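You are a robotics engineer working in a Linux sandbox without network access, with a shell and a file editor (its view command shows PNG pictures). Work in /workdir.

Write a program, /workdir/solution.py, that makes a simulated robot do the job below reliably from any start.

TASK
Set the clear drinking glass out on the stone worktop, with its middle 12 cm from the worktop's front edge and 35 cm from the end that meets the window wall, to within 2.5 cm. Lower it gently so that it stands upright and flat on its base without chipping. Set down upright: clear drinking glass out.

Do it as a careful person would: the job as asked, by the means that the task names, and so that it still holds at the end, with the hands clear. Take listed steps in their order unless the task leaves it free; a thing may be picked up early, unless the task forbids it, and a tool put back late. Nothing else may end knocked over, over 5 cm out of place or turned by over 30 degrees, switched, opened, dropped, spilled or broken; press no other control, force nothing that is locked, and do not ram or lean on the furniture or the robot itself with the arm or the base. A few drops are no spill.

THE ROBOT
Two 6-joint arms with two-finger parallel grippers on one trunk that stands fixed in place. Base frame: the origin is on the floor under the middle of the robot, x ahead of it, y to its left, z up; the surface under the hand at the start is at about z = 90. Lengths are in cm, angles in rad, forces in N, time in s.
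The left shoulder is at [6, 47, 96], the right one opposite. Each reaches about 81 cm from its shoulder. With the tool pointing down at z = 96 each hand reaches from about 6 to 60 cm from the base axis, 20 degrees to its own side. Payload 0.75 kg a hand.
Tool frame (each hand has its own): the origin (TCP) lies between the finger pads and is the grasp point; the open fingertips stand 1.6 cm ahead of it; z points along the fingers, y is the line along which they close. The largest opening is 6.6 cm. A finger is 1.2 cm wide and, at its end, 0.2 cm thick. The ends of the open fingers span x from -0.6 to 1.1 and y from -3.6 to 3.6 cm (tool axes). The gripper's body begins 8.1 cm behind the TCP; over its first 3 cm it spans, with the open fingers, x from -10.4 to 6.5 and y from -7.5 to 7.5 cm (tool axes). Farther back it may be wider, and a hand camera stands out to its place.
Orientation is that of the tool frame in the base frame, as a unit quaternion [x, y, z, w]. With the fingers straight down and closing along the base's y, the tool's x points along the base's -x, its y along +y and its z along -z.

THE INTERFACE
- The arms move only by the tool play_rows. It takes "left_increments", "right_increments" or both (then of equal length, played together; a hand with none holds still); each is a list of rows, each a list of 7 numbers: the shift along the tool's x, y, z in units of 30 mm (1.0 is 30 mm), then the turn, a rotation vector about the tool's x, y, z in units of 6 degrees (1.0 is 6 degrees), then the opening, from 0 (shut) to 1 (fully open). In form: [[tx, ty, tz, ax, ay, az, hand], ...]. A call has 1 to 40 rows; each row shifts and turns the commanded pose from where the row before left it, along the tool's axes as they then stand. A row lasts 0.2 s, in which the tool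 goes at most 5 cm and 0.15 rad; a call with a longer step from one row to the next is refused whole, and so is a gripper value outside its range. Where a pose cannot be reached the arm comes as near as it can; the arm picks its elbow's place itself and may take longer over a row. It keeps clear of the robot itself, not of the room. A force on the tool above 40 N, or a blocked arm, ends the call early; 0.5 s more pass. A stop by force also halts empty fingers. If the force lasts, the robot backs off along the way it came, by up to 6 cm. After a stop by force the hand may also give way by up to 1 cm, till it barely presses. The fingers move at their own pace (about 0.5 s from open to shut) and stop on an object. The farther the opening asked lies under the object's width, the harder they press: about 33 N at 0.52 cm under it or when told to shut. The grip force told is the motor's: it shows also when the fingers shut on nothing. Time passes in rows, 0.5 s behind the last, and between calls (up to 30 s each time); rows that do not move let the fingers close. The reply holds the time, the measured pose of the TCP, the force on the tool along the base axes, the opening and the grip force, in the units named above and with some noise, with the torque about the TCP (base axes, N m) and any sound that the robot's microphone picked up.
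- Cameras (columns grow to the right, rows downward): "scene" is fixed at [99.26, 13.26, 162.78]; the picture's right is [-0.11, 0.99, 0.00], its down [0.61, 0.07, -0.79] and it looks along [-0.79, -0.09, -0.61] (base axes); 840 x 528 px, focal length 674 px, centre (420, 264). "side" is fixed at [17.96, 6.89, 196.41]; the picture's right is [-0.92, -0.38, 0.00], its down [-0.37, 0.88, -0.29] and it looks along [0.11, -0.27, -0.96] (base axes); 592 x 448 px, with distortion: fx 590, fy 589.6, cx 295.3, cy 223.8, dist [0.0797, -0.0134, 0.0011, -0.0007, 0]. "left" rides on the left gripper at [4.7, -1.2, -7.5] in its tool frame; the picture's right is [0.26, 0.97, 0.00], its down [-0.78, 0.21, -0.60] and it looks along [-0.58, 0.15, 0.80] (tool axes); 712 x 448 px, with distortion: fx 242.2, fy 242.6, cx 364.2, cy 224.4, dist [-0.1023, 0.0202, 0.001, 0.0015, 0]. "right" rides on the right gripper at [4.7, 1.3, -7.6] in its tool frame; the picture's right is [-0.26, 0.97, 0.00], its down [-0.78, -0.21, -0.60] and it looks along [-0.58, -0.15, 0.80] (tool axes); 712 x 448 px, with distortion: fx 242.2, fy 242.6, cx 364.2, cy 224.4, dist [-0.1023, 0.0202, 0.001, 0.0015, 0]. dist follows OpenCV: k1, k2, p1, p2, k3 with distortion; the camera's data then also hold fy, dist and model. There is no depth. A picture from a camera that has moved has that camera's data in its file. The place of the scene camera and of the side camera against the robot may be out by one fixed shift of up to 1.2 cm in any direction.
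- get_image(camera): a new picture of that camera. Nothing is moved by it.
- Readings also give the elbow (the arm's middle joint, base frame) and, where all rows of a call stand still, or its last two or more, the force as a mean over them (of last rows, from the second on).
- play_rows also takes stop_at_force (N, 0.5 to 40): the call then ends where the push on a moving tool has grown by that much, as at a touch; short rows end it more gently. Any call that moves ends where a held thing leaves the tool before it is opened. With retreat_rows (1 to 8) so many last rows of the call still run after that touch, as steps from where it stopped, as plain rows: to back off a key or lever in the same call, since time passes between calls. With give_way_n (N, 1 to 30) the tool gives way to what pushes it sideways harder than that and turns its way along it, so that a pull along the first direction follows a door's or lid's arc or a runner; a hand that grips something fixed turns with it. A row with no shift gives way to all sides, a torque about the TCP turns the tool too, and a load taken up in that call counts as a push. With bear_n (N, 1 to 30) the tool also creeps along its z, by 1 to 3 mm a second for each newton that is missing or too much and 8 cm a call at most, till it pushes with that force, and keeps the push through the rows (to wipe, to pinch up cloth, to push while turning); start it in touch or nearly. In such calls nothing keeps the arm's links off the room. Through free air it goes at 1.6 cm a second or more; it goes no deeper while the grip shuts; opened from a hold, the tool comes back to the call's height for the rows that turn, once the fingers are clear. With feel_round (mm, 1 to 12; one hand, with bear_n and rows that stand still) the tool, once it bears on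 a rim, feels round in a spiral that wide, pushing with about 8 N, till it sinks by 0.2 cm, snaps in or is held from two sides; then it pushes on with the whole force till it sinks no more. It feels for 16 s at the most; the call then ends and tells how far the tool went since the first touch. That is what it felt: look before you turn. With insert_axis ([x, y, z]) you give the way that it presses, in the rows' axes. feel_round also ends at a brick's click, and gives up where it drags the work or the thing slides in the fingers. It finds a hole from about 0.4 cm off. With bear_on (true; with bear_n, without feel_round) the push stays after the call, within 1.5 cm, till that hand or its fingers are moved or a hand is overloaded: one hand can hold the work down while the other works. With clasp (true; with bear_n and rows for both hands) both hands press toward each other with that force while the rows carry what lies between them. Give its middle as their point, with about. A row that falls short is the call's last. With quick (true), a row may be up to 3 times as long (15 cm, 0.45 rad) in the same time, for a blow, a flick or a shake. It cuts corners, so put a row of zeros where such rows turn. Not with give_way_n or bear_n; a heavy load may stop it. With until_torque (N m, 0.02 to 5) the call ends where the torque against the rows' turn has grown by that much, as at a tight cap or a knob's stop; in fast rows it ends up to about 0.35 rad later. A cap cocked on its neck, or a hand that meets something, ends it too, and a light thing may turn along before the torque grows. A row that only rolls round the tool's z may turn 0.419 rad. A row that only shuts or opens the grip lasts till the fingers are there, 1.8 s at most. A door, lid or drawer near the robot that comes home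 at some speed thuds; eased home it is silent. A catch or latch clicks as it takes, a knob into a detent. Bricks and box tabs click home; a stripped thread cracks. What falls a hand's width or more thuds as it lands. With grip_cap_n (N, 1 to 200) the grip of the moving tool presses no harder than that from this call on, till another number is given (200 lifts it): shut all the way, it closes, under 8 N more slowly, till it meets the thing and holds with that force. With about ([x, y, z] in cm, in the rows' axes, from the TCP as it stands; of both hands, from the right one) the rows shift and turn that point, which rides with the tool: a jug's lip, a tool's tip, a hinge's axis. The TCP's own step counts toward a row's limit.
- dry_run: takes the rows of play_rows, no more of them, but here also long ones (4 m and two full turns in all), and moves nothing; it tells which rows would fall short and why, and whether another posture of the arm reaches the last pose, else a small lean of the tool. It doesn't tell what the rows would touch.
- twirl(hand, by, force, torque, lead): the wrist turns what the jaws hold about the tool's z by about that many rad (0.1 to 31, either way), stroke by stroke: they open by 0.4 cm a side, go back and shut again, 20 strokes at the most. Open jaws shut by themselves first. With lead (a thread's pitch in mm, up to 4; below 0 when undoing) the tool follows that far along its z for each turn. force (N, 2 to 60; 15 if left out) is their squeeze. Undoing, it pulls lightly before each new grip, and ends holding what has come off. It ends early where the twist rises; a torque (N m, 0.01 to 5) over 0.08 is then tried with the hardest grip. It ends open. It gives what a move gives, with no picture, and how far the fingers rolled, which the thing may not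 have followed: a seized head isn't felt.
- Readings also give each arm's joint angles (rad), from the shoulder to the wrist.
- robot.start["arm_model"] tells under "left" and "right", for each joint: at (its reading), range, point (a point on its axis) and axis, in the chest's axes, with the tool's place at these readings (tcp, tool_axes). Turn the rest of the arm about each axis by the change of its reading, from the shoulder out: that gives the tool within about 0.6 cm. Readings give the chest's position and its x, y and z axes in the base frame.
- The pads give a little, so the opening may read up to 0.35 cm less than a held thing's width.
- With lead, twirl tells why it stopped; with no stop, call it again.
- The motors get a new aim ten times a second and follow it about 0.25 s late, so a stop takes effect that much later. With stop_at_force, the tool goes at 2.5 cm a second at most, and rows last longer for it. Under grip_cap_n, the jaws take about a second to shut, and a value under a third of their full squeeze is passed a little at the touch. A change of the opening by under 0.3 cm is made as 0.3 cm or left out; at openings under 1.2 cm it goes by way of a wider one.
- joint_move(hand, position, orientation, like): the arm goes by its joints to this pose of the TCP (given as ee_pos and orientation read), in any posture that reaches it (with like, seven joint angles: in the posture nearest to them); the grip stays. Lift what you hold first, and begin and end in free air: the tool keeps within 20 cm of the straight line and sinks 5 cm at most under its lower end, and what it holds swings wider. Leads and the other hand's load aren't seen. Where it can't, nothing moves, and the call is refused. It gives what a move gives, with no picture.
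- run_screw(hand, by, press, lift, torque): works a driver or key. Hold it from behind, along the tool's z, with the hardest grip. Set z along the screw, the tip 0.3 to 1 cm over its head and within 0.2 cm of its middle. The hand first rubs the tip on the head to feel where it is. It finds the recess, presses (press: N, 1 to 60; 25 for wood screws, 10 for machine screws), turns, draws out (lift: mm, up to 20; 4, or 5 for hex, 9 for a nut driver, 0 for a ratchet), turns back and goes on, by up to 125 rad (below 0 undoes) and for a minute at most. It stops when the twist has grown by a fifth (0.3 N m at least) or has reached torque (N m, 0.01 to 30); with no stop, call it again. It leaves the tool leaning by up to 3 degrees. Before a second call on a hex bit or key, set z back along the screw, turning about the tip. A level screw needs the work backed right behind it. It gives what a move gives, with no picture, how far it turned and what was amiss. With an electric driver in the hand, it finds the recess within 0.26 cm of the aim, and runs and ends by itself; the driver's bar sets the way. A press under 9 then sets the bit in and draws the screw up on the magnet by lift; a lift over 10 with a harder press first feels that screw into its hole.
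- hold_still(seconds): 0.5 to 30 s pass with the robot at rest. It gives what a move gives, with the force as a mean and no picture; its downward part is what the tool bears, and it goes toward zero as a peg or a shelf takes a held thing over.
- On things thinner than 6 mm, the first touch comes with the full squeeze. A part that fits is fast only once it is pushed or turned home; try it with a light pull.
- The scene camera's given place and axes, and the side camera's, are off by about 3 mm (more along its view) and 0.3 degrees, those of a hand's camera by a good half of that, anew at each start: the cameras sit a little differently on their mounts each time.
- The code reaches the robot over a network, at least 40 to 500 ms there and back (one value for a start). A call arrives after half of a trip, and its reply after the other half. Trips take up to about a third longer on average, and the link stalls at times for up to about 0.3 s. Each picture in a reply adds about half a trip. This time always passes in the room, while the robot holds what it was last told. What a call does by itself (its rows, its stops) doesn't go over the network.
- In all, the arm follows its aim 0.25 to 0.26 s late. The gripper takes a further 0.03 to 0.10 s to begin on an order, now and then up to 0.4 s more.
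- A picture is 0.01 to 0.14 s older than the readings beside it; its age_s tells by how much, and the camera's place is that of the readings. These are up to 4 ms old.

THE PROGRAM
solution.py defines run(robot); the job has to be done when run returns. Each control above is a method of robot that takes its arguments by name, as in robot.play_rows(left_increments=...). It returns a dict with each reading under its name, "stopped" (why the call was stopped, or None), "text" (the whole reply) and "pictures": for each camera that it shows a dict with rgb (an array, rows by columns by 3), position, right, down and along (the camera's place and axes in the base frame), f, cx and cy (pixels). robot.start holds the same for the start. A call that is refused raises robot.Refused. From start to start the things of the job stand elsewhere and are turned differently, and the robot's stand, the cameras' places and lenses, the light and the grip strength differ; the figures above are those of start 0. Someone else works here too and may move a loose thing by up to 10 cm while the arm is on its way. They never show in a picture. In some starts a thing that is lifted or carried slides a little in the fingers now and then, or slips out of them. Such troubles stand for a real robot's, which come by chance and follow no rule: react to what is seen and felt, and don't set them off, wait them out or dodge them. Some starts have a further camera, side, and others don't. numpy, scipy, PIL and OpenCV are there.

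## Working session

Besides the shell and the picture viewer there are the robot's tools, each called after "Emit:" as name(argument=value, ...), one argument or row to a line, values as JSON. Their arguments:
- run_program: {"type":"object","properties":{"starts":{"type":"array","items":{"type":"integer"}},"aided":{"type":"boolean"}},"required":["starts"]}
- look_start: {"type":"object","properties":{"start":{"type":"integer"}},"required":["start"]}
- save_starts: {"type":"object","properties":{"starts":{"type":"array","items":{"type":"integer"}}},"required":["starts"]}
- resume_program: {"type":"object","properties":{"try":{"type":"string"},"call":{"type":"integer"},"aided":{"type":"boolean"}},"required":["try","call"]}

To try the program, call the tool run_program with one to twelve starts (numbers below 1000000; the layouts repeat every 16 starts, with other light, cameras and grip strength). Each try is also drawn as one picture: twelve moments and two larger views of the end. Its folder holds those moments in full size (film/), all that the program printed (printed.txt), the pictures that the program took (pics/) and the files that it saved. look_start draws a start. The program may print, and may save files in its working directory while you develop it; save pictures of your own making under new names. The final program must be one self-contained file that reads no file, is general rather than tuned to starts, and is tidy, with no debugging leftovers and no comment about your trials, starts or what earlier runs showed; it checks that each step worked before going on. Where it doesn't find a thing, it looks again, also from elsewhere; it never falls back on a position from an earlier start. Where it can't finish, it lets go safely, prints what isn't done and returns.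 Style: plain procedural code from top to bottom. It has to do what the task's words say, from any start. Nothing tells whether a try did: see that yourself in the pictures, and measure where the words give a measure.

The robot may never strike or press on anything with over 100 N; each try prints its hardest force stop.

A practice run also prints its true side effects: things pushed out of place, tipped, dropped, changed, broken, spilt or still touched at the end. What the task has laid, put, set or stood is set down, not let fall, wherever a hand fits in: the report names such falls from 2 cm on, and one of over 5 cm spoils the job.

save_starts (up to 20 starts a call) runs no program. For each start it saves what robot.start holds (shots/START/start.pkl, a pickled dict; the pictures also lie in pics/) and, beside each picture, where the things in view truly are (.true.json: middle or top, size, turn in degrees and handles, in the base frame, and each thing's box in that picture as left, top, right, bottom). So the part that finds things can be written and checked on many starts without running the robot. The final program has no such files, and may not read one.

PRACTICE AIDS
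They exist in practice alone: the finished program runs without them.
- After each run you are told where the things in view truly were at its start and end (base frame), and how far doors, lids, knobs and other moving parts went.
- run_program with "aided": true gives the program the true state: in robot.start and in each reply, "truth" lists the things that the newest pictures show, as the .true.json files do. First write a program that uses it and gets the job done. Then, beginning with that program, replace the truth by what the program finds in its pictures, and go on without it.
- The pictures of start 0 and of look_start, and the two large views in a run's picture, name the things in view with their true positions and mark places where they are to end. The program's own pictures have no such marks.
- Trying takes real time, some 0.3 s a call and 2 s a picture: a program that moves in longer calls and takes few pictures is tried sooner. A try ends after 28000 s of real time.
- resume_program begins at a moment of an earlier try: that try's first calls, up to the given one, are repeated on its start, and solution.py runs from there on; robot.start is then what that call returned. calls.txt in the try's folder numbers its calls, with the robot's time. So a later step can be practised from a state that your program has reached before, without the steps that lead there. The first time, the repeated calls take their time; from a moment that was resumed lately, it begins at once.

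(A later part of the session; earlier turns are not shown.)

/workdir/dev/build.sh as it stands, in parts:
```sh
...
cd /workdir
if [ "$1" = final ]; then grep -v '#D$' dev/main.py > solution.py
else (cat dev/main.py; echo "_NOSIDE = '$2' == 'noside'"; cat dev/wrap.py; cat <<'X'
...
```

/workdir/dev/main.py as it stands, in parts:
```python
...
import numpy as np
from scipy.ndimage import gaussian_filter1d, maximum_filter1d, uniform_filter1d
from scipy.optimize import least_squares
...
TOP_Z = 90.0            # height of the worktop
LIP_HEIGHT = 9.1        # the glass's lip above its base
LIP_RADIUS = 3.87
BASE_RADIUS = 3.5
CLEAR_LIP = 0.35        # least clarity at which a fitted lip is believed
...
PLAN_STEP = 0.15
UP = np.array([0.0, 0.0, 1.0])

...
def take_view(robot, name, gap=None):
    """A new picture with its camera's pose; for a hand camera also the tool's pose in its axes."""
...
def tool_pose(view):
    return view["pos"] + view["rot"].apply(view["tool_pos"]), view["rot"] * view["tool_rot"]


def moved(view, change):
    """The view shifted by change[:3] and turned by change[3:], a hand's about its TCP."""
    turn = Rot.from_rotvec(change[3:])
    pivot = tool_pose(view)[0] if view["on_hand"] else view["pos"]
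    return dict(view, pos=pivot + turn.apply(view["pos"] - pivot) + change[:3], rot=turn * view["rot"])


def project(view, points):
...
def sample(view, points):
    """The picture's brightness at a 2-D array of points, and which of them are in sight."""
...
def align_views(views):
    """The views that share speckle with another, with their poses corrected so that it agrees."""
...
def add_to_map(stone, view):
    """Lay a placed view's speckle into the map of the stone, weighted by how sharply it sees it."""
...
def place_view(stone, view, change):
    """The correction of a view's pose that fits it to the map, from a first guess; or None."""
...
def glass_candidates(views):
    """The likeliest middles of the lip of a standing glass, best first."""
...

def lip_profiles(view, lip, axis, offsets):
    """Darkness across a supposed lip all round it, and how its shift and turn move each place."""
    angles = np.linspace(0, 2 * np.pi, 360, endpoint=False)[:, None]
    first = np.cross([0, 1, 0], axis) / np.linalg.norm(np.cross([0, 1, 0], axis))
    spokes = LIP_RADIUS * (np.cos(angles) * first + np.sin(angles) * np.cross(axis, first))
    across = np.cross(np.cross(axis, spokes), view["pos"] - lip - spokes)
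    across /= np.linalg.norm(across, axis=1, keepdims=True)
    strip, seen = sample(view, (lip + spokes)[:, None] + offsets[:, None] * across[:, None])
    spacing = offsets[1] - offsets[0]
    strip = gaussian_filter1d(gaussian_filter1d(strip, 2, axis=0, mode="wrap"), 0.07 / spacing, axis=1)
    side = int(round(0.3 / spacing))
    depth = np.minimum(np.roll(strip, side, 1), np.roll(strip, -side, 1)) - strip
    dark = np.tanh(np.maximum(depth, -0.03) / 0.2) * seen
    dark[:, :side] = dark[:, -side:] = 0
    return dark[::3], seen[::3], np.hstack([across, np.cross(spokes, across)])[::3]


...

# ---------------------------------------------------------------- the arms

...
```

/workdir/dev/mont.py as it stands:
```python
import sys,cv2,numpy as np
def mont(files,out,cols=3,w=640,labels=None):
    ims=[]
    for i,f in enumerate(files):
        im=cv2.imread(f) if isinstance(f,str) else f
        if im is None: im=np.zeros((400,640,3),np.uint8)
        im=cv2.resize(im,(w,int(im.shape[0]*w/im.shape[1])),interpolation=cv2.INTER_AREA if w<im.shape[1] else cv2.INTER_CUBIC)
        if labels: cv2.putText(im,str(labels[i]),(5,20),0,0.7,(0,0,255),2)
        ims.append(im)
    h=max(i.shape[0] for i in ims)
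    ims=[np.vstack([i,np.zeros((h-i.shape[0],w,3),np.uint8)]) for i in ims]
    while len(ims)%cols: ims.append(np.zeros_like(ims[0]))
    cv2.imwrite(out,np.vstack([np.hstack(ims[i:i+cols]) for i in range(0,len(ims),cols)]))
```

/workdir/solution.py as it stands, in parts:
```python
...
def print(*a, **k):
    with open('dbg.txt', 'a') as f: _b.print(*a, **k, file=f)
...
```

View /workdir/dev/m1.png

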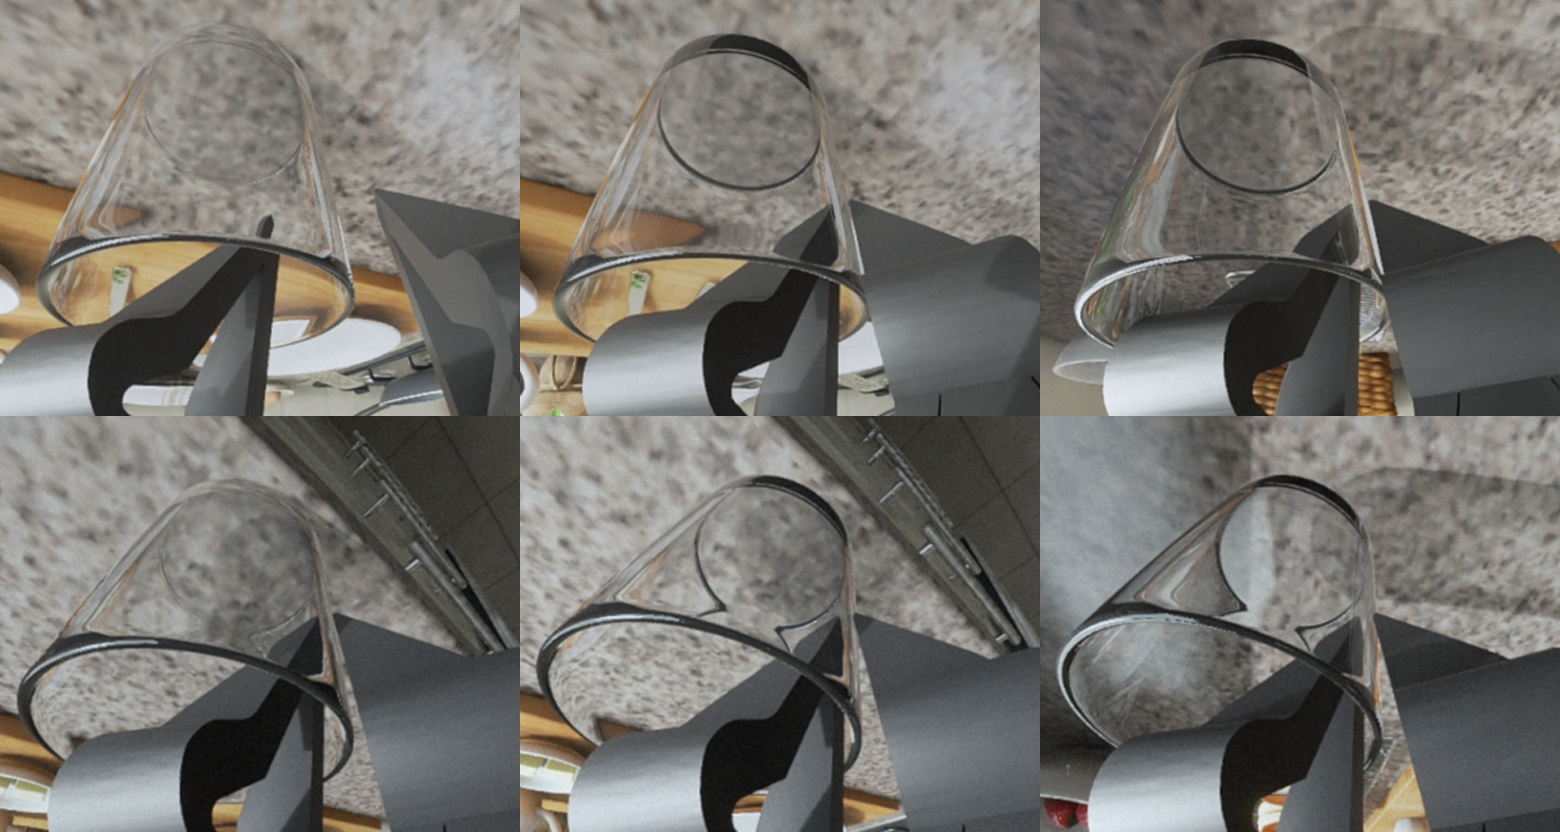

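```bash
cd /workdir; python3 - <<'E'
s=open('dev/main.py').read()
a=s.index("def lip_profiles"); b=s.index("# ---------------------------------------------------------------- the arms")
s=s[:a]+'''def outline(view, lip, axis):
    """Points and directions along the glass's lip, its base and its two sides as the view sees it."""
    eye = view["pos"] - lip
    toward = eye - (eye @ axis) * axis
    away = np.linalg.norm(toward)
    basis = np.array([toward, np.cross(axis, toward)]) / away
    angles = np.linspace(-np.pi, np.pi, 240, endpoint=False)
    spokes = np.column_stack([np.cos(angles), np.sin(angles)]) @ basis
    base = lip - LIP_HEIGHT * axis
    curves = [(lip + LIP_RADIUS * spokes, np.cross(axis, spokes)),
              (base + BASE_RADIUS * spokes, np.cross(axis, spokes))]
    graze = min((LIP_RADIUS + (eye @ axis) * (LIP_RADIUS - BASE_RADIUS) / LIP_HEIGHT) / away, 0.95)
    for side in (-1, 1):
        spoke = np.array([graze, side * np.sqrt(1 - graze ** 2)]) @ basis
        line = np.linspace(lip + LIP_RADIUS * spoke, base + BASE_RADIUS * spoke, 120)
        curves.append((line, np.gradient(line, axis=0)))
    return curves


def cross_sections(view, lip, curve, smoothing):
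    """Brightness across a curve, what of it is in sight, and how a shift and turn about lip move it."""
    points, directions = curve
    across = np.cross(directions, view["pos"] - points)
    across /= np.linalg.norm(across, axis=1, keepdims=True)
    strip, seen = sample(view, points[:, None] + ACROSS[:, None] * across[:, None])
    strip = gaussian_filter1d(strip, smoothing, axis=0)
    return strip[::2], seen[::2], np.hstack([across, np.cross(points - lip, across)])[::2]


def best_step(scores, effect, spread, so_far, scale):
    """The shift and turn, of about scale times spread, that lays the curves on their best scores."""
    slack = 1 + 2 * int(4 * scale)
    scores = uniform_filter1d(maximum_filter1d(scores, slack, axis=1), slack, axis=1)
    steps = np.random.default_rng(int(100 * scale)).normal(size=(5000, 6)) * scale * spread
    steps[0] = 0
    places = np.clip(np.rint((steps @ effect.T - ACROSS[0]) / ACROSS_STEP).astype(int), 0, len(ACROSS) - 1)
    unlikely = 0.5 * (((so_far + steps) / np.maximum(spread, 1e-9)) ** 2).sum(1)
    return steps[np.argmax(scores[np.arange(len(scores)), places].sum(1) - unlikely)]


def fit_lip(view, lip):
    """Fit a level, dark ring to a hand picture. Gives its middle and how clearly it shows, 0 to 1."""
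    spread, total = np.repeat([0.4, 0.0], 3), np.zeros(6)
    side, middle = int(0.3 / ACROSS_STEP), len(ACROSS) // 2
    for scale in SEARCH_SCALES:
        strip, seen, effect = cross_sections(view, lip, outline(view, lip + total[:3], UP)[0], 1.3)
        strip = gaussian_filter1d(strip, 0.07 / ACROSS_STEP, axis=1)
        depth = np.minimum(np.roll(strip, side, 1), np.roll(strip, -side, 1)) - strip
        dark = np.tanh(np.maximum(depth, -0.03) / 0.2) * seen
        total += best_step(dark, effect, spread, total, scale)
    clarity = dark[:, middle].sum() / max(seen[:, middle].sum(), 0.5 * len(dark))
    print("   lip", (lip + total[:3]).round(2), "clarity %.2f seen %.2f" % (clarity, seen[:, middle].mean()))  #D
    return lip + total[:3], clarity


def standing_glass(view, guesses):
    """The lip's middle at the first guess where a hand picture shows the glass standing, or None."""
    for guess in guesses:
        lip, clarity = fit_lip(view, guess)
        if clarity > CLEAR_LIP and abs(lip[2] - TOP_Z - LIP_HEIGHT) < 0.8:
            return lip
    return None


def outline_edges(view, lip, axis):
    """Edge strength across the whole outline, which holds whether it glints or looks dark."""
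    parts = [cross_sections(view, lip, curve, 4) for curve in outline(view, lip, axis)]
    strip, seen, effect = (np.vstack(part) for part in zip(*parts))
    slope = gaussian_filter1d(strip, 2, axis=1, order=1) / ACROSS_STEP
    return np.tanh(np.abs(slope) / 2.5), seen, effect


def follow_glass(before, view, lip, axis):
    """Fit the glass's outline, as it looked before (a view, lip and axis), to a view, from a guess.

    Gives the lip's middle, the glass's axis and how alike the two outlines look, up to 1.
    """
    near = np.abs(ACROSS) < 0.45
    pattern, known, _ = outline_edges(*before)
    pattern = (pattern[:, near] - pattern[:, near].mean(1, keepdims=True)) * known[:, near].all(1, keepdims=True)
    half = near.sum() // 2
    spread, total = np.repeat([0.4, 0.05], 3), np.zeros(6)
    for scale in (1.0,) + SEARCH_SCALES:
        edges, seen, effect = outline_edges(view, lip, axis)
        windows = sliding_window_view(np.pad(edges, ((0, 0), (half, half)), "edge"), 2 * half + 1, axis=1)
        step = best_step(np.einsum("ijk,ik->ij", windows, pattern) * seen, effect, spread, total, scale)
        lip, axis, total = lip + step[:3], Rot.from_rotvec(step[3:]).apply(axis), total + step
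    used = (known & seen)[:, near].all(1)
    found = edges[used][:, near] - edges[used][:, near].mean(1, keepdims=True)
    likeness = (found * pattern[used]).sum() / (np.linalg.norm(found) * np.linalg.norm(pattern[used]) + 1e-9)
    print("   follow", lip.round(2), np.degrees(axis[:2]).round(1), "like %.2f" % likeness)  #D
    return lip, axis, likeness


'''+s[b:]
s=s.replace("UP = np.array(","""ACROSS_STEP = 0.02
ACROSS = np.arange(-125, 126) * ACROSS_STEP     # where the picture is read across an outline
SEARCH_SCALES = (0.9, 0.6, 0.35, 0.2, 0.1, 0.05)
UP = np.array(""",1).replace("from scipy.ndimage","from numpy.lib.stride_tricks import sliding_window_view\nfrom scipy.ndimage")
open('dev/main.py','w').write(s)
E
cat > dev/off.py <<'E'
import main,pickle,glob,builtins,os
from main import *
np.set_printoptions(precision=2,suppress=True,linewidth=200)
def quiet(q=True): main.print=(lambda *a,**k:None) if q else builtins.print
class Fake:
    def __init__(s,L): s.L=L; s.start=L[0][2]
    def get_image(s,camera): return s.L[s.i][2]
    def view(s,i):
        s.i=i; c=s.L[i][1]['camera']
        gap=[r[c+'_finger_gap'] for n,k,r in s.L[:i] if c+'_finger_gap' in r]
        v=take_view(s,c,gap[-1] if gap else None); v['name']=c
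        v['truth']=([o for o in s.L[i][2].get('truth') or [] if o['name']=='tumbler']+[None])[0]
        return v
def load(run):
    L=pickle.load(open(glob.glob(f'/workdir/runs/{run}/log.pkl')[0],'rb')); F=Fake(L)
    return {i:F.view(i) for i in range(len(L)) if L[i][0]=='get_image'}
def placed(run):
    f=f'/tmp/pl_{run}.pkl'
    if os.path.exists(f): return pickle.load(open(f,'rb'))
    V=load(run); ks=list(V); n=[j for j,k in enumerate(ks) if V[k]['on_hand']][2]+1
    A=align_views([V[k] for k in ks[:n]]); stone={'sum':0,'weight':0}
    for a in A: add_to_map(stone,a)
    out={};ch={}
    for k in ks[n:]:
        c=place_view(stone,V[k],ch.get(V[k]['name'],np.zeros(6)))
        if c is not None: ch[V[k]['name']]=c; out[k]=moved(V[k],c)
    pickle.dump(out,open(f,'wb')); return out
def draw(v,lip,ax,crop=(0,340,110,510),k=2):
    im=cv2.resize(v['rgb'][...,::-1],None,fx=k,fy=k,interpolation=cv2.INTER_CUBIC)
    for P,_ in outline(v,lip,ax):
        for p in project(v,P[::8]): cv2.circle(im,tuple(np.round((p+.5)*k-.5).astype(int).tolist()),2,(0,255,0),-1)
    return im[crop[0]*k:crop[1]*k,crop[2]*k:crop[3]*k].copy()
quiet()
E
cat > dev/t4.py <<'E'
from off import *
from mont import mont
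import time
ims=[]
for run,k0 in (('008_start9',14),('008_start26',15)):
    P=placed(run); ks=[k for k in P if k>=k0][:-1]; first=list(P)[0]
    lip=standing_glass(P[first],glass_candidates([P[first]])); lip=fit_lip(P[k0],lip)[0]
    before=(P[k0],lip,UP); ims.append(draw(*before))
    for k in ks[1:]:
        v=P[k]; turn=v['rot']*before[0]['rot'].inv(); t=time.time()
        l,a,c=follow_glass(before,v,v['pos']+turn.apply(before[1]-before[0]['pos']),turn.apply(before[2]))
        T=v['truth']; clr=l[2]-lip[2]+9.1*(1-a[2])-3.5*np.hypot(*a[:2])
        if k<32 or k>48: print(k,'centre err',l-4.5*a-T['centre'],'tilt %.1f'%np.degrees(np.arccos(a[2])),T['tilt'],'clr %.2f %.1f'%(clr,T['foot_top_z'][0]-90),'like %.2f'%c,'in tool',np.degrees(tool_pose(v)[1].inv().apply(a)[:2]).round(1))
        before=(v,l,a)
        if k in(ks[2],ks[-3]): ims.append(draw(*before))
print(time.time()-t)
mont(ims,'m1.png',w=480)
E
cd dev; python3 t4.py
```

```text
16 centre err [-0.03 -0.09  0.08] tilt 0.8 1 clr -0.01 0.0 like 0.54 in tool [-24.6   0.8]
20 centre err [-0.1  -0.03  0.01] tilt 2.2 2 clr 1.64 1.6 like 0.83 in tool [-24.5   1.6]
22 centre err [-0.11 -0.04  0.01] tilt 2.5 2 clr 2.92 2.9 like 0.76 in tool [-24.4   2.1]
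24 centre err [-0.04 -0.01  0.04] tilt 2.4 2 clr 2.35 2.3 like 0.76 in tool [-24.3   2.3]
26 centre err [-0.01  0.03  0.09] tilt 2.2 2 clr 2.11 2.0 like 0.69 in tool [-24.2   2.1]
28 centre err [ 0.02 -0.05  0.04] tilt 2.1 2 clr 2.58 2.5 like 0.95 in tool [-24.1   2.1]
30 centre err [-0.04  0.03  0.09] tilt 1.1 1 clr 2.59 2.6 like 0.89 in tool [-24.1   2.3]
50 centre err [-0.03 -0.04  0.02] tilt 4.0 4 clr 3.75 3.7 like 0.81 in tool [-23.9   3.5]
51 centre err [-0.02 -0.04  0.03] tilt 4.0 4 clr 3.76 3.7 like 1.00 in tool [-23.9   3.5]
53 centre err [0.06 0.02 0.05] tilt 3.8 4 clr 1.38 1.3 like 0.89 in tool [-23.9   3.6]
55 centre err [-0.01 -0.05  0.05] tilt 3.8 4 clr 0.59 0.5 like 0.95 in tool [-23.8   3.6]
57 centre err [-0.04 -0.04  0.04] tilt 3.9 4 clr 0.07 0.0 like 0.97 in tool [-23.8   3.6]
59 centre err [ 0.04 -0.04  0.08] tilt 4.1 4 clr -0.00 -0.1 like 0.97 in tool [-23.8   3.7]
17 centre err [-0.36 -0.02  0.  ] tilt 0.6 0 clr -0.15 0.0 like 0.94 in tool [-14.8  -0.4]
21 centre err [-0.43 -0.08  0.21] tilt 6.7 7 clr 0.91 0.8 like 0.68 in tool [-12.  -5.]
23 centre err [-0.38  0.    0.16] tilt 5.0 5 clr 1.75 1.6 like 0.82 in tool [-11.9  -5. ]
25 centre err [-0.25 -0.04  0.16] tilt 4.7 5 clr 1.57 1.4 like 0.79 in tool [-11.9  -5. ]
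27 centre err [-0.32 -0.04  0.14] tilt 4.6 5 clr 2.15 1.9 like 0.98 in tool [-11.9  -5. ]
29 centre err [-0.31 -0.07  0.13] tilt 7.4 8 clr 2.00 1.7 like 0.89 in tool [-11.9  -4.9]
31 centre err [-0.33 -0.11  0.23] tilt 10.5 11 clr 1.85 1.4 like 0.91 in tool [-11.9  -4.9]
49 centre err [-0.33 -0.09  0.23] tilt 4.8 5 clr 3.63 3.4 like 0.88 in tool [-11.7  -4.8]
50 centre err [-0.3  -0.07  0.24] tilt 4.8 5 clr 3.65 3.4 like 0.99 in tool [-11.7  -4.8]
52 centre err [-0.35 -0.02  0.18] tilt 5.2 6 clr 0.76 0.5 like 0.90 in tool [-11.7  -4.7]
54 centre err [-0.29 -0.11  0.24] tilt 4.2 5 clr 0.07 -0.1 like 0.93 in tool [-12.3  -3.7]
56 centre err [-0.28 -0.1   0.16] tilt 1.0 1 clr 0.08 0.0 like 0.85 in tool [-14.2  -0.9]
58 centre err [-0.38 -0.04  0.19] tilt 0.3 0 clr 0.05 0.0 like 0.75 in tool [-14.7   0. ]
60 centre err [-0.36 -0.11  0.19] tilt 0.4 0 clr 0.04 0.0 like 0.98 in tool [-14.8   0.1]
0.26436781883239746
```

View /workdir/dev/m1.png

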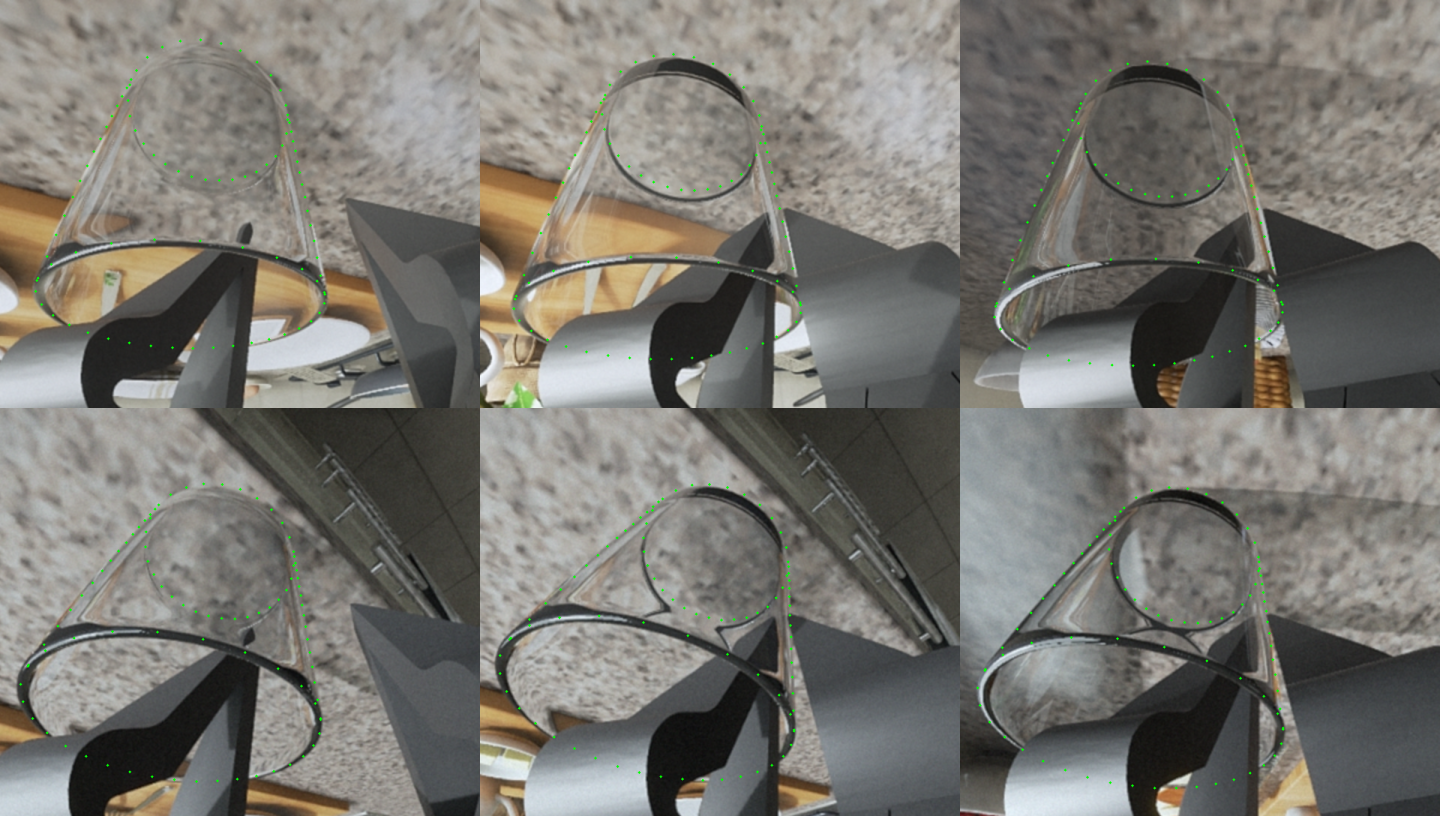

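```bash
cd /workdir && wc -l dev/main.py && cat dev/build.sh && cat dev/wrap.py && sed -n 1,420p dev/main.py
```

```text
760 dev/main.py
#!/bin/bash
# build.sh dev [noside] | final
cd /workdir
if [ "$1" = final ]; then grep -v '#D$' dev/main.py > solution.py
else (cat dev/main.py; echo "_NOSIDE = '$2' == 'noside'"; cat dev/wrap.py; cat <<'X'
import builtins as _b
def print(*a, **k):
    with open('dbg.txt', 'a') as f: _b.print(*a, **k, file=f)
X
) > solution.py; fi
python3 -c "import ast;ast.parse(open('solution.py').read())"

import pickle as _pk
_run = run
class _Rec:
    def __init__(s, robot):
        s._r = robot; s.start = dict(robot.start); s.Refused = robot.Refused; s.log = [('start', {}, robot.start)]
        if _NOSIDE: s.start['pictures'] = {k: v for k, v in s.start['pictures'].items() if k != 'side'}
    def __getattr__(s, n):
        f = getattr(s._r, n)
        def g(**k):
            r = f(**k); s.log.append((n, k, r))
            if n == 'get_image':
                print('  image', k['camera'], len(s.log) - 1, 'TRUE', [(o['centre'], o['tilt'], o['foot_top_z'], o['yaw']) for o in r.get('truth') or [] if o['name'] == 'tumbler'])
            for l in r['text'].split('\n'):
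                if not l.startswith(('t:', 'left', 'right', 'chest')) and n != 'get_image': print('  TEXT', l[:300])
            return r
        return g
def run(robot):
    np.set_printoptions(precision=2, suppress=True, linewidth=200)
    r = _Rec(robot)
    try: _run(r)
    finally: _pk.dump(r.log, open('log.pkl', 'wb'))
"""Set the clear drinking glass out on the stone worktop.

The glass is wider than the gripper opens, so it is pinched by its wall. The arm's readings are
some degrees off, so each hand picture is first placed against the speckle of the stone; the
worktop's edges, the glass's lip and the hand are then all measured in that one frame.
Lengths are in cm, angles in rad.
"""
import cv2
import numpy as np
from numpy.lib.stride_tricks import sliding_window_view
from scipy.ndimage import gaussian_filter1d, maximum_filter1d, uniform_filter1d
from scipy.optimize import least_squares
from scipy.spatial.transform import Rotation as Rot

FROM_FRONT = 12.0       # the glass's middle from the worktop's front edge
FROM_WALL = 35.0        # and from its end at the window wall
TOLERANCE = 2.5
NEAR_ENOUGH = 1.3       # a glass measured farther off than this is set again

TOP_Z = 90.0            # height of the worktop
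LIP_HEIGHT = 9.1        # the glass's lip above its base
LIP_RADIUS = 3.87
BASE_RADIUS = 3.5
CLEAR_LIP = 0.35        # least clarity at which a fitted lip is believed

GRIP_RADIUS = 3.6       # TCP from the glass's axis while it pinches the wall
GRIP_ROLL = 0.0
STRADDLE = 0.5          # opening with one finger on each side of the wall
CARRY_HEIGHT = 1.7      # the carried glass's base above the worktop
SAFE_HEIGHT = 17.0      # TCP above the worktop for passing over the glass
WRIST_TO_TCP = 20.0
EASY_REACH = 56.5       # from shoulder to wrist, with the elbow still well bent
FAR = 64.0              # a glass farther from the shoulder allows only a shallow pinch
SHOULDER = {"left": np.array([6.0, 47.0, 96.0]), "right": np.array([6.0, -47.0, 96.0])}

# Places and headings of the right hand for looking at the worktop; the later ones are spares.
SURVEY_POSES = [((35.0, -42.0, 120.0), 0.0), ((43.0, -32.0, 118.0), 0.0), ((37.0, -20.0, 118.0), 0.6),
                ((38.0, -44.0, 120.0), -0.6), ((28.0, -36.0, 120.0), 0.0), ((46.0, -44.0, 116.0), 0.3)]

AREA = (12.0, 72.0, -90.0, 35.0)    # x and y range of the plan views
PLAN_STEP = 0.15
ACROSS_STEP = 0.02
ACROSS = np.arange(-125, 126) * ACROSS_STEP     # where the picture is read across an outline
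SEARCH_SCALES = (0.9, 0.6, 0.35, 0.2, 0.1, 0.05)
UP = np.array([0.0, 0.0, 1.0])


# ---------------------------------------------------------------- cameras

def camera_pose(pic):
    axes = np.array([pic["right"], pic["down"], pic["along"]], float)
    return np.array(pic["position"], float), Rot.from_matrix(axes.T)


def read_pose(reply, hand):
    return np.array(reply[hand + "_ee_pos"], float), Rot.from_quat(reply[hand + "_orientation"])


def take_view(robot, name, gap=None):
    """A new picture with its camera's pose; for a hand camera also the tool's pose in its axes."""
    pic = robot.get_image(camera=name)["pictures"][name]
    view = {
        "grey": np.log(np.asarray(pic["rgb"], np.float32).mean(2) + 15),
        "lens": np.array([[pic["f"], 0, pic["cx"]], [0, pic.get("fy", pic["f"]), pic["cy"]], [0, 0, 1]]),
        "dist": np.array(pic.get("dist", np.zeros(5)), float),
        "on_hand": name in SHOULDER,
    }
    view["pos"], view["rot"] = camera_pose(pic)
    view["rgb"] = pic["rgb"]  #D
    if view["on_hand"]:
        eye, axes = camera_pose(robot.start["pictures"][name])
        pos, rot = read_pose(robot.start, name)
        view.update(tool_pos=axes.inv().apply(pos - eye), tool_rot=axes.inv() * rot, gap=gap)
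    return view


def tool_pose(view):
    return view["pos"] + view["rot"].apply(view["tool_pos"]), view["rot"] * view["tool_rot"]


def moved(view, change):
    """The view shifted by change[:3] and turned by change[3:], a hand's about its TCP."""
    turn = Rot.from_rotvec(change[3:])
    pivot = tool_pose(view)[0] if view["on_hand"] else view["pos"]
    return dict(view, pos=pivot + turn.apply(view["pos"] - pivot) + change[:3], rot=turn * view["rot"])


def project(view, points):
    q = (points - view["pos"]) @ view["rot"].as_matrix()
    depth = np.maximum(q[..., 2], 1e-3)
    x, y = np.clip(q[..., 0] / depth, -4, 4), np.clip(q[..., 1] / depth, -4, 4)
    k1, k2, p1, p2, k3 = view["dist"]
    r2 = x * x + y * y
    gain = np.maximum(1 + r2 * (k1 + r2 * (k2 + r2 * k3)), 0.5)
    u = x * gain + 2 * p1 * x * y + p2 * (r2 + 2 * x * x)
    v = y * gain + p1 * (r2 + 2 * y * y) + 2 * p2 * x * y
    return np.stack([u, v], -1) * np.diag(view["lens"])[:2] + view["lens"][:2, 2]


def behind_fingers(view, points):
    """Which points the hand's own fingers, two wedges, may hide from its camera."""
    pos, rot = tool_pose(view)
    eye = rot.inv().apply(view["pos"] - pos)
    rays = (points - pos) @ rot.as_matrix() - eye
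    hidden = np.zeros(rays.shape[:-1], bool)
    for face in (1.1, 0.3, -0.6):
        share = (eye[0] - face) / np.maximum(-rays[..., 0], 1e-6)
        outward = np.abs(eye[1] + share * rays[..., 1]) - view["gap"] / 2
        ahead = eye[2] + share * rays[..., 2]
        hidden |= (share < 1) & (outward > -0.2) & (ahead < 1.3 - 0.55 * np.clip(outward, 0, 6))
    return hidden


def sample(view, points):
    """The picture's brightness at a 2-D array of points, and which of them are in sight."""
    uv = project(view, points).astype(np.float32)
    seen = (uv > 1).all(-1) & (uv < np.array(view["grey"].shape[::-1]) - 2).all(-1)
    if view["on_hand"]:
        seen &= ~behind_fingers(view, points)
    return cv2.remap(view["grey"], uv, None, cv2.INTER_CUBIC, borderMode=cv2.BORDER_REPLICATE), seen


def grid(box, z, step):
    xs, ys = np.arange(box[0], box[1], step), np.arange(box[2], box[3], step)
    return np.stack(np.meshgrid(xs, ys, [z], indexing="ij"), -1)[:, :, 0]


def blur(image, sigma):
    return cv2.GaussianBlur(image.astype(np.float32), (0, 0), sigma)


# ---------------------------------------------------------------- the stone's speckle

def speckle(view):
    """Plan view of the stone's speckle with the lighting taken out, and where it is in sight."""
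    plan, seen = sample(view, grid(AREA, TOP_Z, PLAN_STEP))
    fine = blur(plan, 0.8) - blur(plan, 3.5)
    return seen * fine / np.sqrt(blur(fine * fine, 5) + 2e-5), seen


def match_speckle(first, second, reach):
    """Pairs of worktop points that show the same speckle in two plan views, or None."""
    half, far = 12, int(reach / PLAN_STEP)
    both = cv2.erode((first[1] & second[1]).astype(np.uint8), np.ones((2 * half + 1,) * 2), borderValue=0)
    stride = max(8, int(np.sqrt(both.sum() / 250)))
    padded = np.pad(second[0], far)
    pairs = []
    for i, j in np.argwhere(both[::stride, ::stride]) * stride:
        patch = first[0][i - half:i + half + 1, j - half:j + half + 1]
        around = padded[i - half:i + half + 2 * far + 1, j - half:j + half + 2 * far + 1]
        fit = cv2.matchTemplate(around, patch, cv2.TM_CCOEFF_NORMED)
        _, best, _, (v, u) = cv2.minMaxLoc(fit)
        if best > 0.5 and 0 < u < 2 * far and 0 < v < 2 * far:
            before, after = np.array([[fit[u - 1, v], fit[u, v - 1]], [fit[u + 1, v], fit[u, v + 1]]])
            du, dv = (after - before) / (4 * best - 2 * after - 2 * before + 1e-6)
            pairs.append([[i, j], [i + u + du - far, j + v + dv - far]])
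    if len(pairs) < 15:
        return None
    pairs = np.array(pairs) * PLAN_STEP + [AREA[0], AREA[2]]
    _, good = cv2.findHomography(pairs[:, 0], pairs[:, 1], cv2.RANSAC, 0.12)
    if good is None or good.sum() < 15:
        return None
    pairs = pairs[good.ravel() > 0]
    return np.concatenate([pairs, np.full((len(pairs), 2, 1), TOP_Z)], -1)


def pose_spread(view):
    """How far a camera's given pose may be out: shift, then turn."""
    return np.repeat([0.5, 0.06] if view["on_hand"] else [0.7, 0.005], 3)


def link_errors(scaled, views, matched, links):
    """Pixels by which matched speckle disagrees, and the corrections in units of their spread."""
    new = [moved(v, c * pose_spread(v)) for v, c in zip(views, scaled.reshape(-1, 6))]
    errors = [scaled]
    for i, j, pairs in links:
        rays = (new[i]["rot"] * matched[i]["rot"].inv()).apply(pairs[:, 0] - matched[i]["pos"])
        ground = new[i]["pos"] + rays * (TOP_Z - new[i]["pos"][2]) / rays[:, 2:]
        errors.append((project(new[j], ground) - project(matched[j], pairs[:, 1])).ravel())
    return np.concatenate(errors)


def align_views(views):
    """The views that share speckle with another, with their poses corrected so that it agrees."""
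    scaled, now, links = np.zeros(6 * len(views)), views, []
    for reach in (7.0, 4.0, 1.0):
        plans = [speckle(v) for v in now]
        links = [(i, j, match_speckle(plans[i], plans[j], reach)) for j in range(len(now)) for i in range(j)]
        links = [link for link in links if link[2] is not None]
        scaled = least_squares(link_errors, scaled, args=(views, now, links)).x
        now = [moved(v, c * pose_spread(v)) for v, c in zip(views, scaled.reshape(-1, 6))]
    print("   links", [(i, j, len(p)) for i, j, p in links], scaled.reshape(-1, 6)[[0, -1]].round(1).tolist())  #D
    return [now[k] for k in sorted({k for link in links for k in link[:2]})]


def add_to_map(stone, view):
    """Lay a placed view's speckle into the map of the stone, weighted by how sharply it sees it."""
    plan, seen = speckle(view)
    distance = np.linalg.norm(grid(AREA, TOP_Z, PLAN_STEP) - view["pos"], axis=-1)
    pixels_per_cm = view["lens"][0, 0] * (view["pos"][2] - TOP_Z) / distance ** 2
    weight = seen * np.minimum(pixels_per_cm, 7.0) ** 2
    stone["sum"] = stone["sum"] + weight * plan
    stone["weight"] = stone["weight"] + weight


def map_errors(change, view, pixels, points):
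    return np.concatenate([change / pose_spread(view), (project(moved(view, change), points) - pixels).ravel()])


def place_view(stone, view, change):
    """The correction of a view's pose that fits it to the map, from a first guess; or None."""
    known = (stone["sum"] / np.maximum(stone["weight"], 1e-6)).astype(np.float32), stone["weight"] > 0
    for reach in (5.0, 0.8):
        now = moved(view, change)
        pairs = match_speckle(speckle(now), known, reach)
        if pairs is None:
            return None
        fit = least_squares(map_errors, change, x_scale=pose_spread(view), loss="soft_l1",
                            args=(view, project(now, pairs[:, 0]), pairs[:, 1]))
        change = fit.x
    print("   placed", len(pairs), change[:3].round(2), np.degrees(change[3:]).round(1), fit.fun.std().round(2))  #D
    return change if np.abs(change / pose_spread(view)).max() < 5 else None


# ---------------------------------------------------------------- the worktop's edges

def line_means(values, weight, bins):
    """Mean of a plan's values along parallel lines, and each line's length in sight."""
    count = gaussian_filter1d(np.bincount(bins.ravel(), weight.ravel()), 1)
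    total = gaussian_filter1d(np.bincount(bins.ravel(), (values * weight).ravel()), 1)
    return total / np.maximum(count, 1), count * PLAN_STEP


def find_edge(views, headings, region):
    """The straight line at which the stone begins, as (normal into the stone, offset), or None.

    On the stone the views agree in their speckle; on what lies below or above its plane they don't.
    """
    xy = grid(AREA, TOP_Z, PLAN_STEP)[..., :2]
    cos, sin = np.cos(np.mean(headings)), np.sin(np.mean(headings))
    grains, sights, step, step_count = [], [], 0, 0
    for view in views:
        plan, seen = sample(view, grid(AREA, TOP_Z, PLAN_STEP))
        by_x, by_y = np.gradient(blur(plan, 1.3))
        along, across = cos * by_y - sin * by_x, cos * by_x + sin * by_y
        along = along - blur(along, 4)
        grains.append(seen * along / np.sqrt(blur(along * along, 3) + 1e-6))
        sights.append(seen & region)
        if view["on_hand"]:
            step, step_count = step + sights[-1] * np.minimum(np.abs(across), 0.1), step_count + sights[-1]
    pairs = [(grains[i] * grains[j], sights[i] & sights[j]) for j in range(len(views)) for i in range(j)]
    band = int(3.0 / PLAN_STEP)
    best, best_score = None, 0.0
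    for heading in headings:
        normal = np.array([np.cos(heading), np.sin(heading)])
        offsets = xy @ normal
        bins = np.round((offsets - offsets.min()) / PLAN_STEP).astype(int)
        profiles = [line_means(product, both, bins) for product, both in pairs]
        agreement = np.max([np.where(length > 8, mean, -1) for mean, length in profiles], axis=0)
        covered = uniform_filter1d(1.0 * (agreement > -1), 2 * band + 5, mode="constant") > 0.99
        smooth = uniform_filter1d(np.clip(agreement, 0, 0.6), band)
        contrast = np.roll(smooth, -band // 2 - 2) - np.roll(smooth, band // 2 + 2)
        sharpness, length = line_means(step / np.maximum(step_count, 1), step_count > 0, bins)
        score = np.where(covered & (contrast > 0.2) & (length > 8), contrast * sharpness, 0)
        if score.max() > best_score:
            best, best_score = (normal, offsets.min() + score.argmax() * PLAN_STEP), score.max()
            k = score.argmax(); other = np.where(covered & (np.abs(np.arange(len(score)) - k) > 25), contrast, 0).max()  #D
            note = (np.degrees(heading), best[1], contrast[k], sharpness[k], length[k], other); DBG.append((offsets.min(), agreement, sharpness, contrast))  #D
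    print("   edge", np.round(note, 2) if best else None)  #D
    return best


def find_goal(views):
    """Where the glass is to stand, from the front edge and the end at the wall on the right."""
    if len(views) < 2 or not any(v["on_hand"] for v in views):
        return None
    xy = grid(AREA, TOP_Z, PLAN_STEP)[..., :2]
    front = find_edge(views, np.radians(np.arange(-10, 10.1, 0.5)), np.ones(xy.shape[:2], bool))
    if front is None:
        return None
    depth = xy @ front[0] - front[1]
    end = find_edge(views, [np.arctan2(front[0][1], front[0][0]) + np.pi / 2], (depth > 1) & (depth < 26))
    if end is None:
        return None
    return np.linalg.solve([front[0], end[0]], [front[1] + FROM_FRONT, end[1] + FROM_WALL])


# ---------------------------------------------------------------- the glass

def darkness(middle, one_side, other_side):
    """How clearly a spot is a thin dark line between its two sides, from -0.5 to 1."""
    return np.clip((np.minimum(one_side, other_side) - middle) / 0.12, -0.5, 1.0)


def lip_votes(view):
    """For each spot of the plan, how well the lip of a glass standing there shows in the view."""
    plan, seen = sample(view, grid(AREA, TOP_Z + LIP_HEIGHT, PLAN_STEP))
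    plan, seen = blur(plan, 0.5), seen.astype(np.float32)
    size = plan.shape[::-1]
    middle = (np.array(size) - 1) / 2
    votes = []
    for angle in np.linspace(0, 2 * np.pi, 72, endpoint=False):
        out = np.array([np.sin(angle), np.cos(angle)]) / PLAN_STEP
        rings = [cv2.getRectSubPix(plan, size, middle + (LIP_RADIUS + d) * out) for d in (0, -0.35, 0.35)]
        votes.append(darkness(*rings) * cv2.getRectSubPix(seen, size, middle + LIP_RADIUS * out))
    return np.mean(votes, axis=0)


def glass_candidates(views):
    """The likeliest middles of the lip of a standing glass, best first."""
    votes = sum(blur(cv2.dilate(np.maximum(lip_votes(v) - 0.1, 0), np.ones((3, 3))), 1) for v in views)
    points = grid(AREA, TOP_Z + LIP_HEIGHT, PLAN_STEP)
    found = []
    while len(found) < 3 and votes.max() > 0.05:
        found.append(points[np.unravel_index(votes.argmax(), votes.shape)])
        print("   cand", found[-1][:2].round(2), votes.max().round(2), end="")  #D
        votes[np.linalg.norm(points - found[-1], axis=-1) < LIP_RADIUS] = 0
    print()  #D
    return found


def outline(view, lip, axis):
    """Points and directions along the glass's lip, its base and its two sides as the view sees it."""
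    eye = view["pos"] - lip
    toward = eye - (eye @ axis) * axis
    away = np.linalg.norm(toward)
    basis = np.array([toward, np.cross(axis, toward)]) / away
    angles = np.linspace(-np.pi, np.pi, 240, endpoint=False)
    spokes = np.column_stack([np.cos(angles), np.sin(angles)]) @ basis
    base = lip - LIP_HEIGHT * axis
    curves = [(lip + LIP_RADIUS * spokes, np.cross(axis, spokes)),
              (base + BASE_RADIUS * spokes, np.cross(axis, spokes))]
    graze = min((LIP_RADIUS + (eye @ axis) * (LIP_RADIUS - BASE_RADIUS) / LIP_HEIGHT) / away, 0.95)
    for side in (-1, 1):
        spoke = np.array([graze, side * np.sqrt(1 - graze ** 2)]) @ basis
        line = np.linspace(lip + LIP_RADIUS * spoke, base + BASE_RADIUS * spoke, 120)
        curves.append((line, np.gradient(line, axis=0)))
    return curves


def cross_sections(view, lip, curve, smoothing):
    """Brightness across a curve, what of it is in sight, and how a shift and turn about lip move it."""
    points, directions = curve
    across = np.cross(directions, view["pos"] - points)
    across /= np.linalg.norm(across, axis=1, keepdims=True)
    strip, seen = sample(view, points[:, None] + ACROSS[:, None] * across[:, None])
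    strip = gaussian_filter1d(strip, smoothing, axis=0)
    return strip[::2], seen[::2], np.hstack([across, np.cross(points - lip, across)])[::2]


def best_step(scores, effect, spread, so_far, scale):
    """The shift and turn, of about scale times spread, that lays the curves on their best scores."""
    slack = 1 + 2 * int(4 * scale)
    scores = uniform_filter1d(maximum_filter1d(scores, slack, axis=1), slack, axis=1)
    steps = np.random.default_rng(int(100 * scale)).normal(size=(5000, 6)) * scale * spread
    steps[0] = 0
    places = np.clip(np.rint((steps @ effect.T - ACROSS[0]) / ACROSS_STEP).astype(int), 0, len(ACROSS) - 1)
    unlikely = 0.5 * (((so_far + steps) / np.maximum(spread, 1e-9)) ** 2).sum(1)
    return steps[np.argmax(scores[np.arange(len(scores)), places].sum(1) - unlikely)]


def fit_lip(view, lip):
    """Fit a level, dark ring to a hand picture. Gives its middle and how clearly it shows, 0 to 1."""
    spread, total = np.repeat([0.4, 0.0], 3), np.zeros(6)
    side, middle = int(0.3 / ACROSS_STEP), len(ACROSS) // 2
    for scale in SEARCH_SCALES:
        strip, seen, effect = cross_sections(view, lip, outline(view, lip + total[:3], UP)[0], 1.3)
        strip = gaussian_filter1d(strip, 0.07 / ACROSS_STEP, axis=1)
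        depth = np.minimum(np.roll(strip, side, 1), np.roll(strip, -side, 1)) - strip
        dark = np.tanh(np.maximum(depth, -0.03) / 0.2) * seen
        total += best_step(dark, effect, spread, total, scale)
    clarity = dark[:, middle].sum() / max(seen[:, middle].sum(), 0.5 * len(dark))
    print("   lip", (lip + total[:3]).round(2), "clarity %.2f seen %.2f" % (clarity, seen[:, middle].mean()))  #D
    return lip + total[:3], clarity


def standing_glass(view, guesses):
    """The lip's middle at the first guess where a hand picture shows the glass standing, or None."""
    for guess in guesses:
        lip, clarity = fit_lip(view, guess)
        if clarity > CLEAR_LIP and abs(lip[2] - TOP_Z - LIP_HEIGHT) < 0.8:
            return lip
    return None


def outline_edges(view, lip, axis):
    """Edge strength across the whole outline, which holds whether it glints or looks dark."""
    parts = [cross_sections(view, lip, curve, 4) for curve in outline(view, lip, axis)]
    strip, seen, effect = (np.vstack(part) for part in zip(*parts))
    slope = gaussian_filter1d(strip, 2, axis=1, order=1) / ACROSS_STEP
    return np.tanh(np.abs(slope) / 2.5), seen, effect


def follow_glass(before, view, lip, axis):
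    """Fit the glass's outline, as it looked before (a view, lip and axis), to a view, from a guess.

    Gives the lip's middle, the glass's axis and how alike the two outlines look, up to 1.
    """
    near = np.abs(ACROSS) < 0.45
    pattern, known, _ = outline_edges(*before)
    pattern = (pattern[:, near] - pattern[:, near].mean(1, keepdims=True)) * known[:, near].all(1, keepdims=True)
    half = near.sum() // 2
    spread, total = np.repeat([0.4, 0.05], 3), np.zeros(6)
    for scale in (1.0,) + SEARCH_SCALES:
        edges, seen, effect = outline_edges(view, lip, axis)
        windows = sliding_window_view(np.pad(edges, ((0, 0), (half, half)), "edge"), 2 * half + 1, axis=1)
        step = best_step(np.einsum("ijk,ik->ij", windows, pattern) * seen, effect, spread, total, scale)
        lip, axis, total = lip + step[:3], Rot.from_rotvec(step[3:]).apply(axis), total + step
    used = (known & seen)[:, near].all(1)
    found = edges[used][:, near] - edges[used][:, near].mean(1, keepdims=True)
    likeness = (found * pattern[used]).sum() / (np.linalg.norm(found) * np.linalg.norm(pattern[used]) + 1e-9)
    print("   follow", lip.round(2), np.degrees(axis[:2]).round(1), "like %.2f" % likeness)  #D
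    return lip, axis, likeness


# ---------------------------------------------------------------- the arms

def new_arm(reply, hand):
    """What is known of an arm: its last readings, what it was last told and the readings' error."""
    return {"hand": hand, "read": read_pose(reply, hand), "gap": reply[hand + "_finger_gap"],
```

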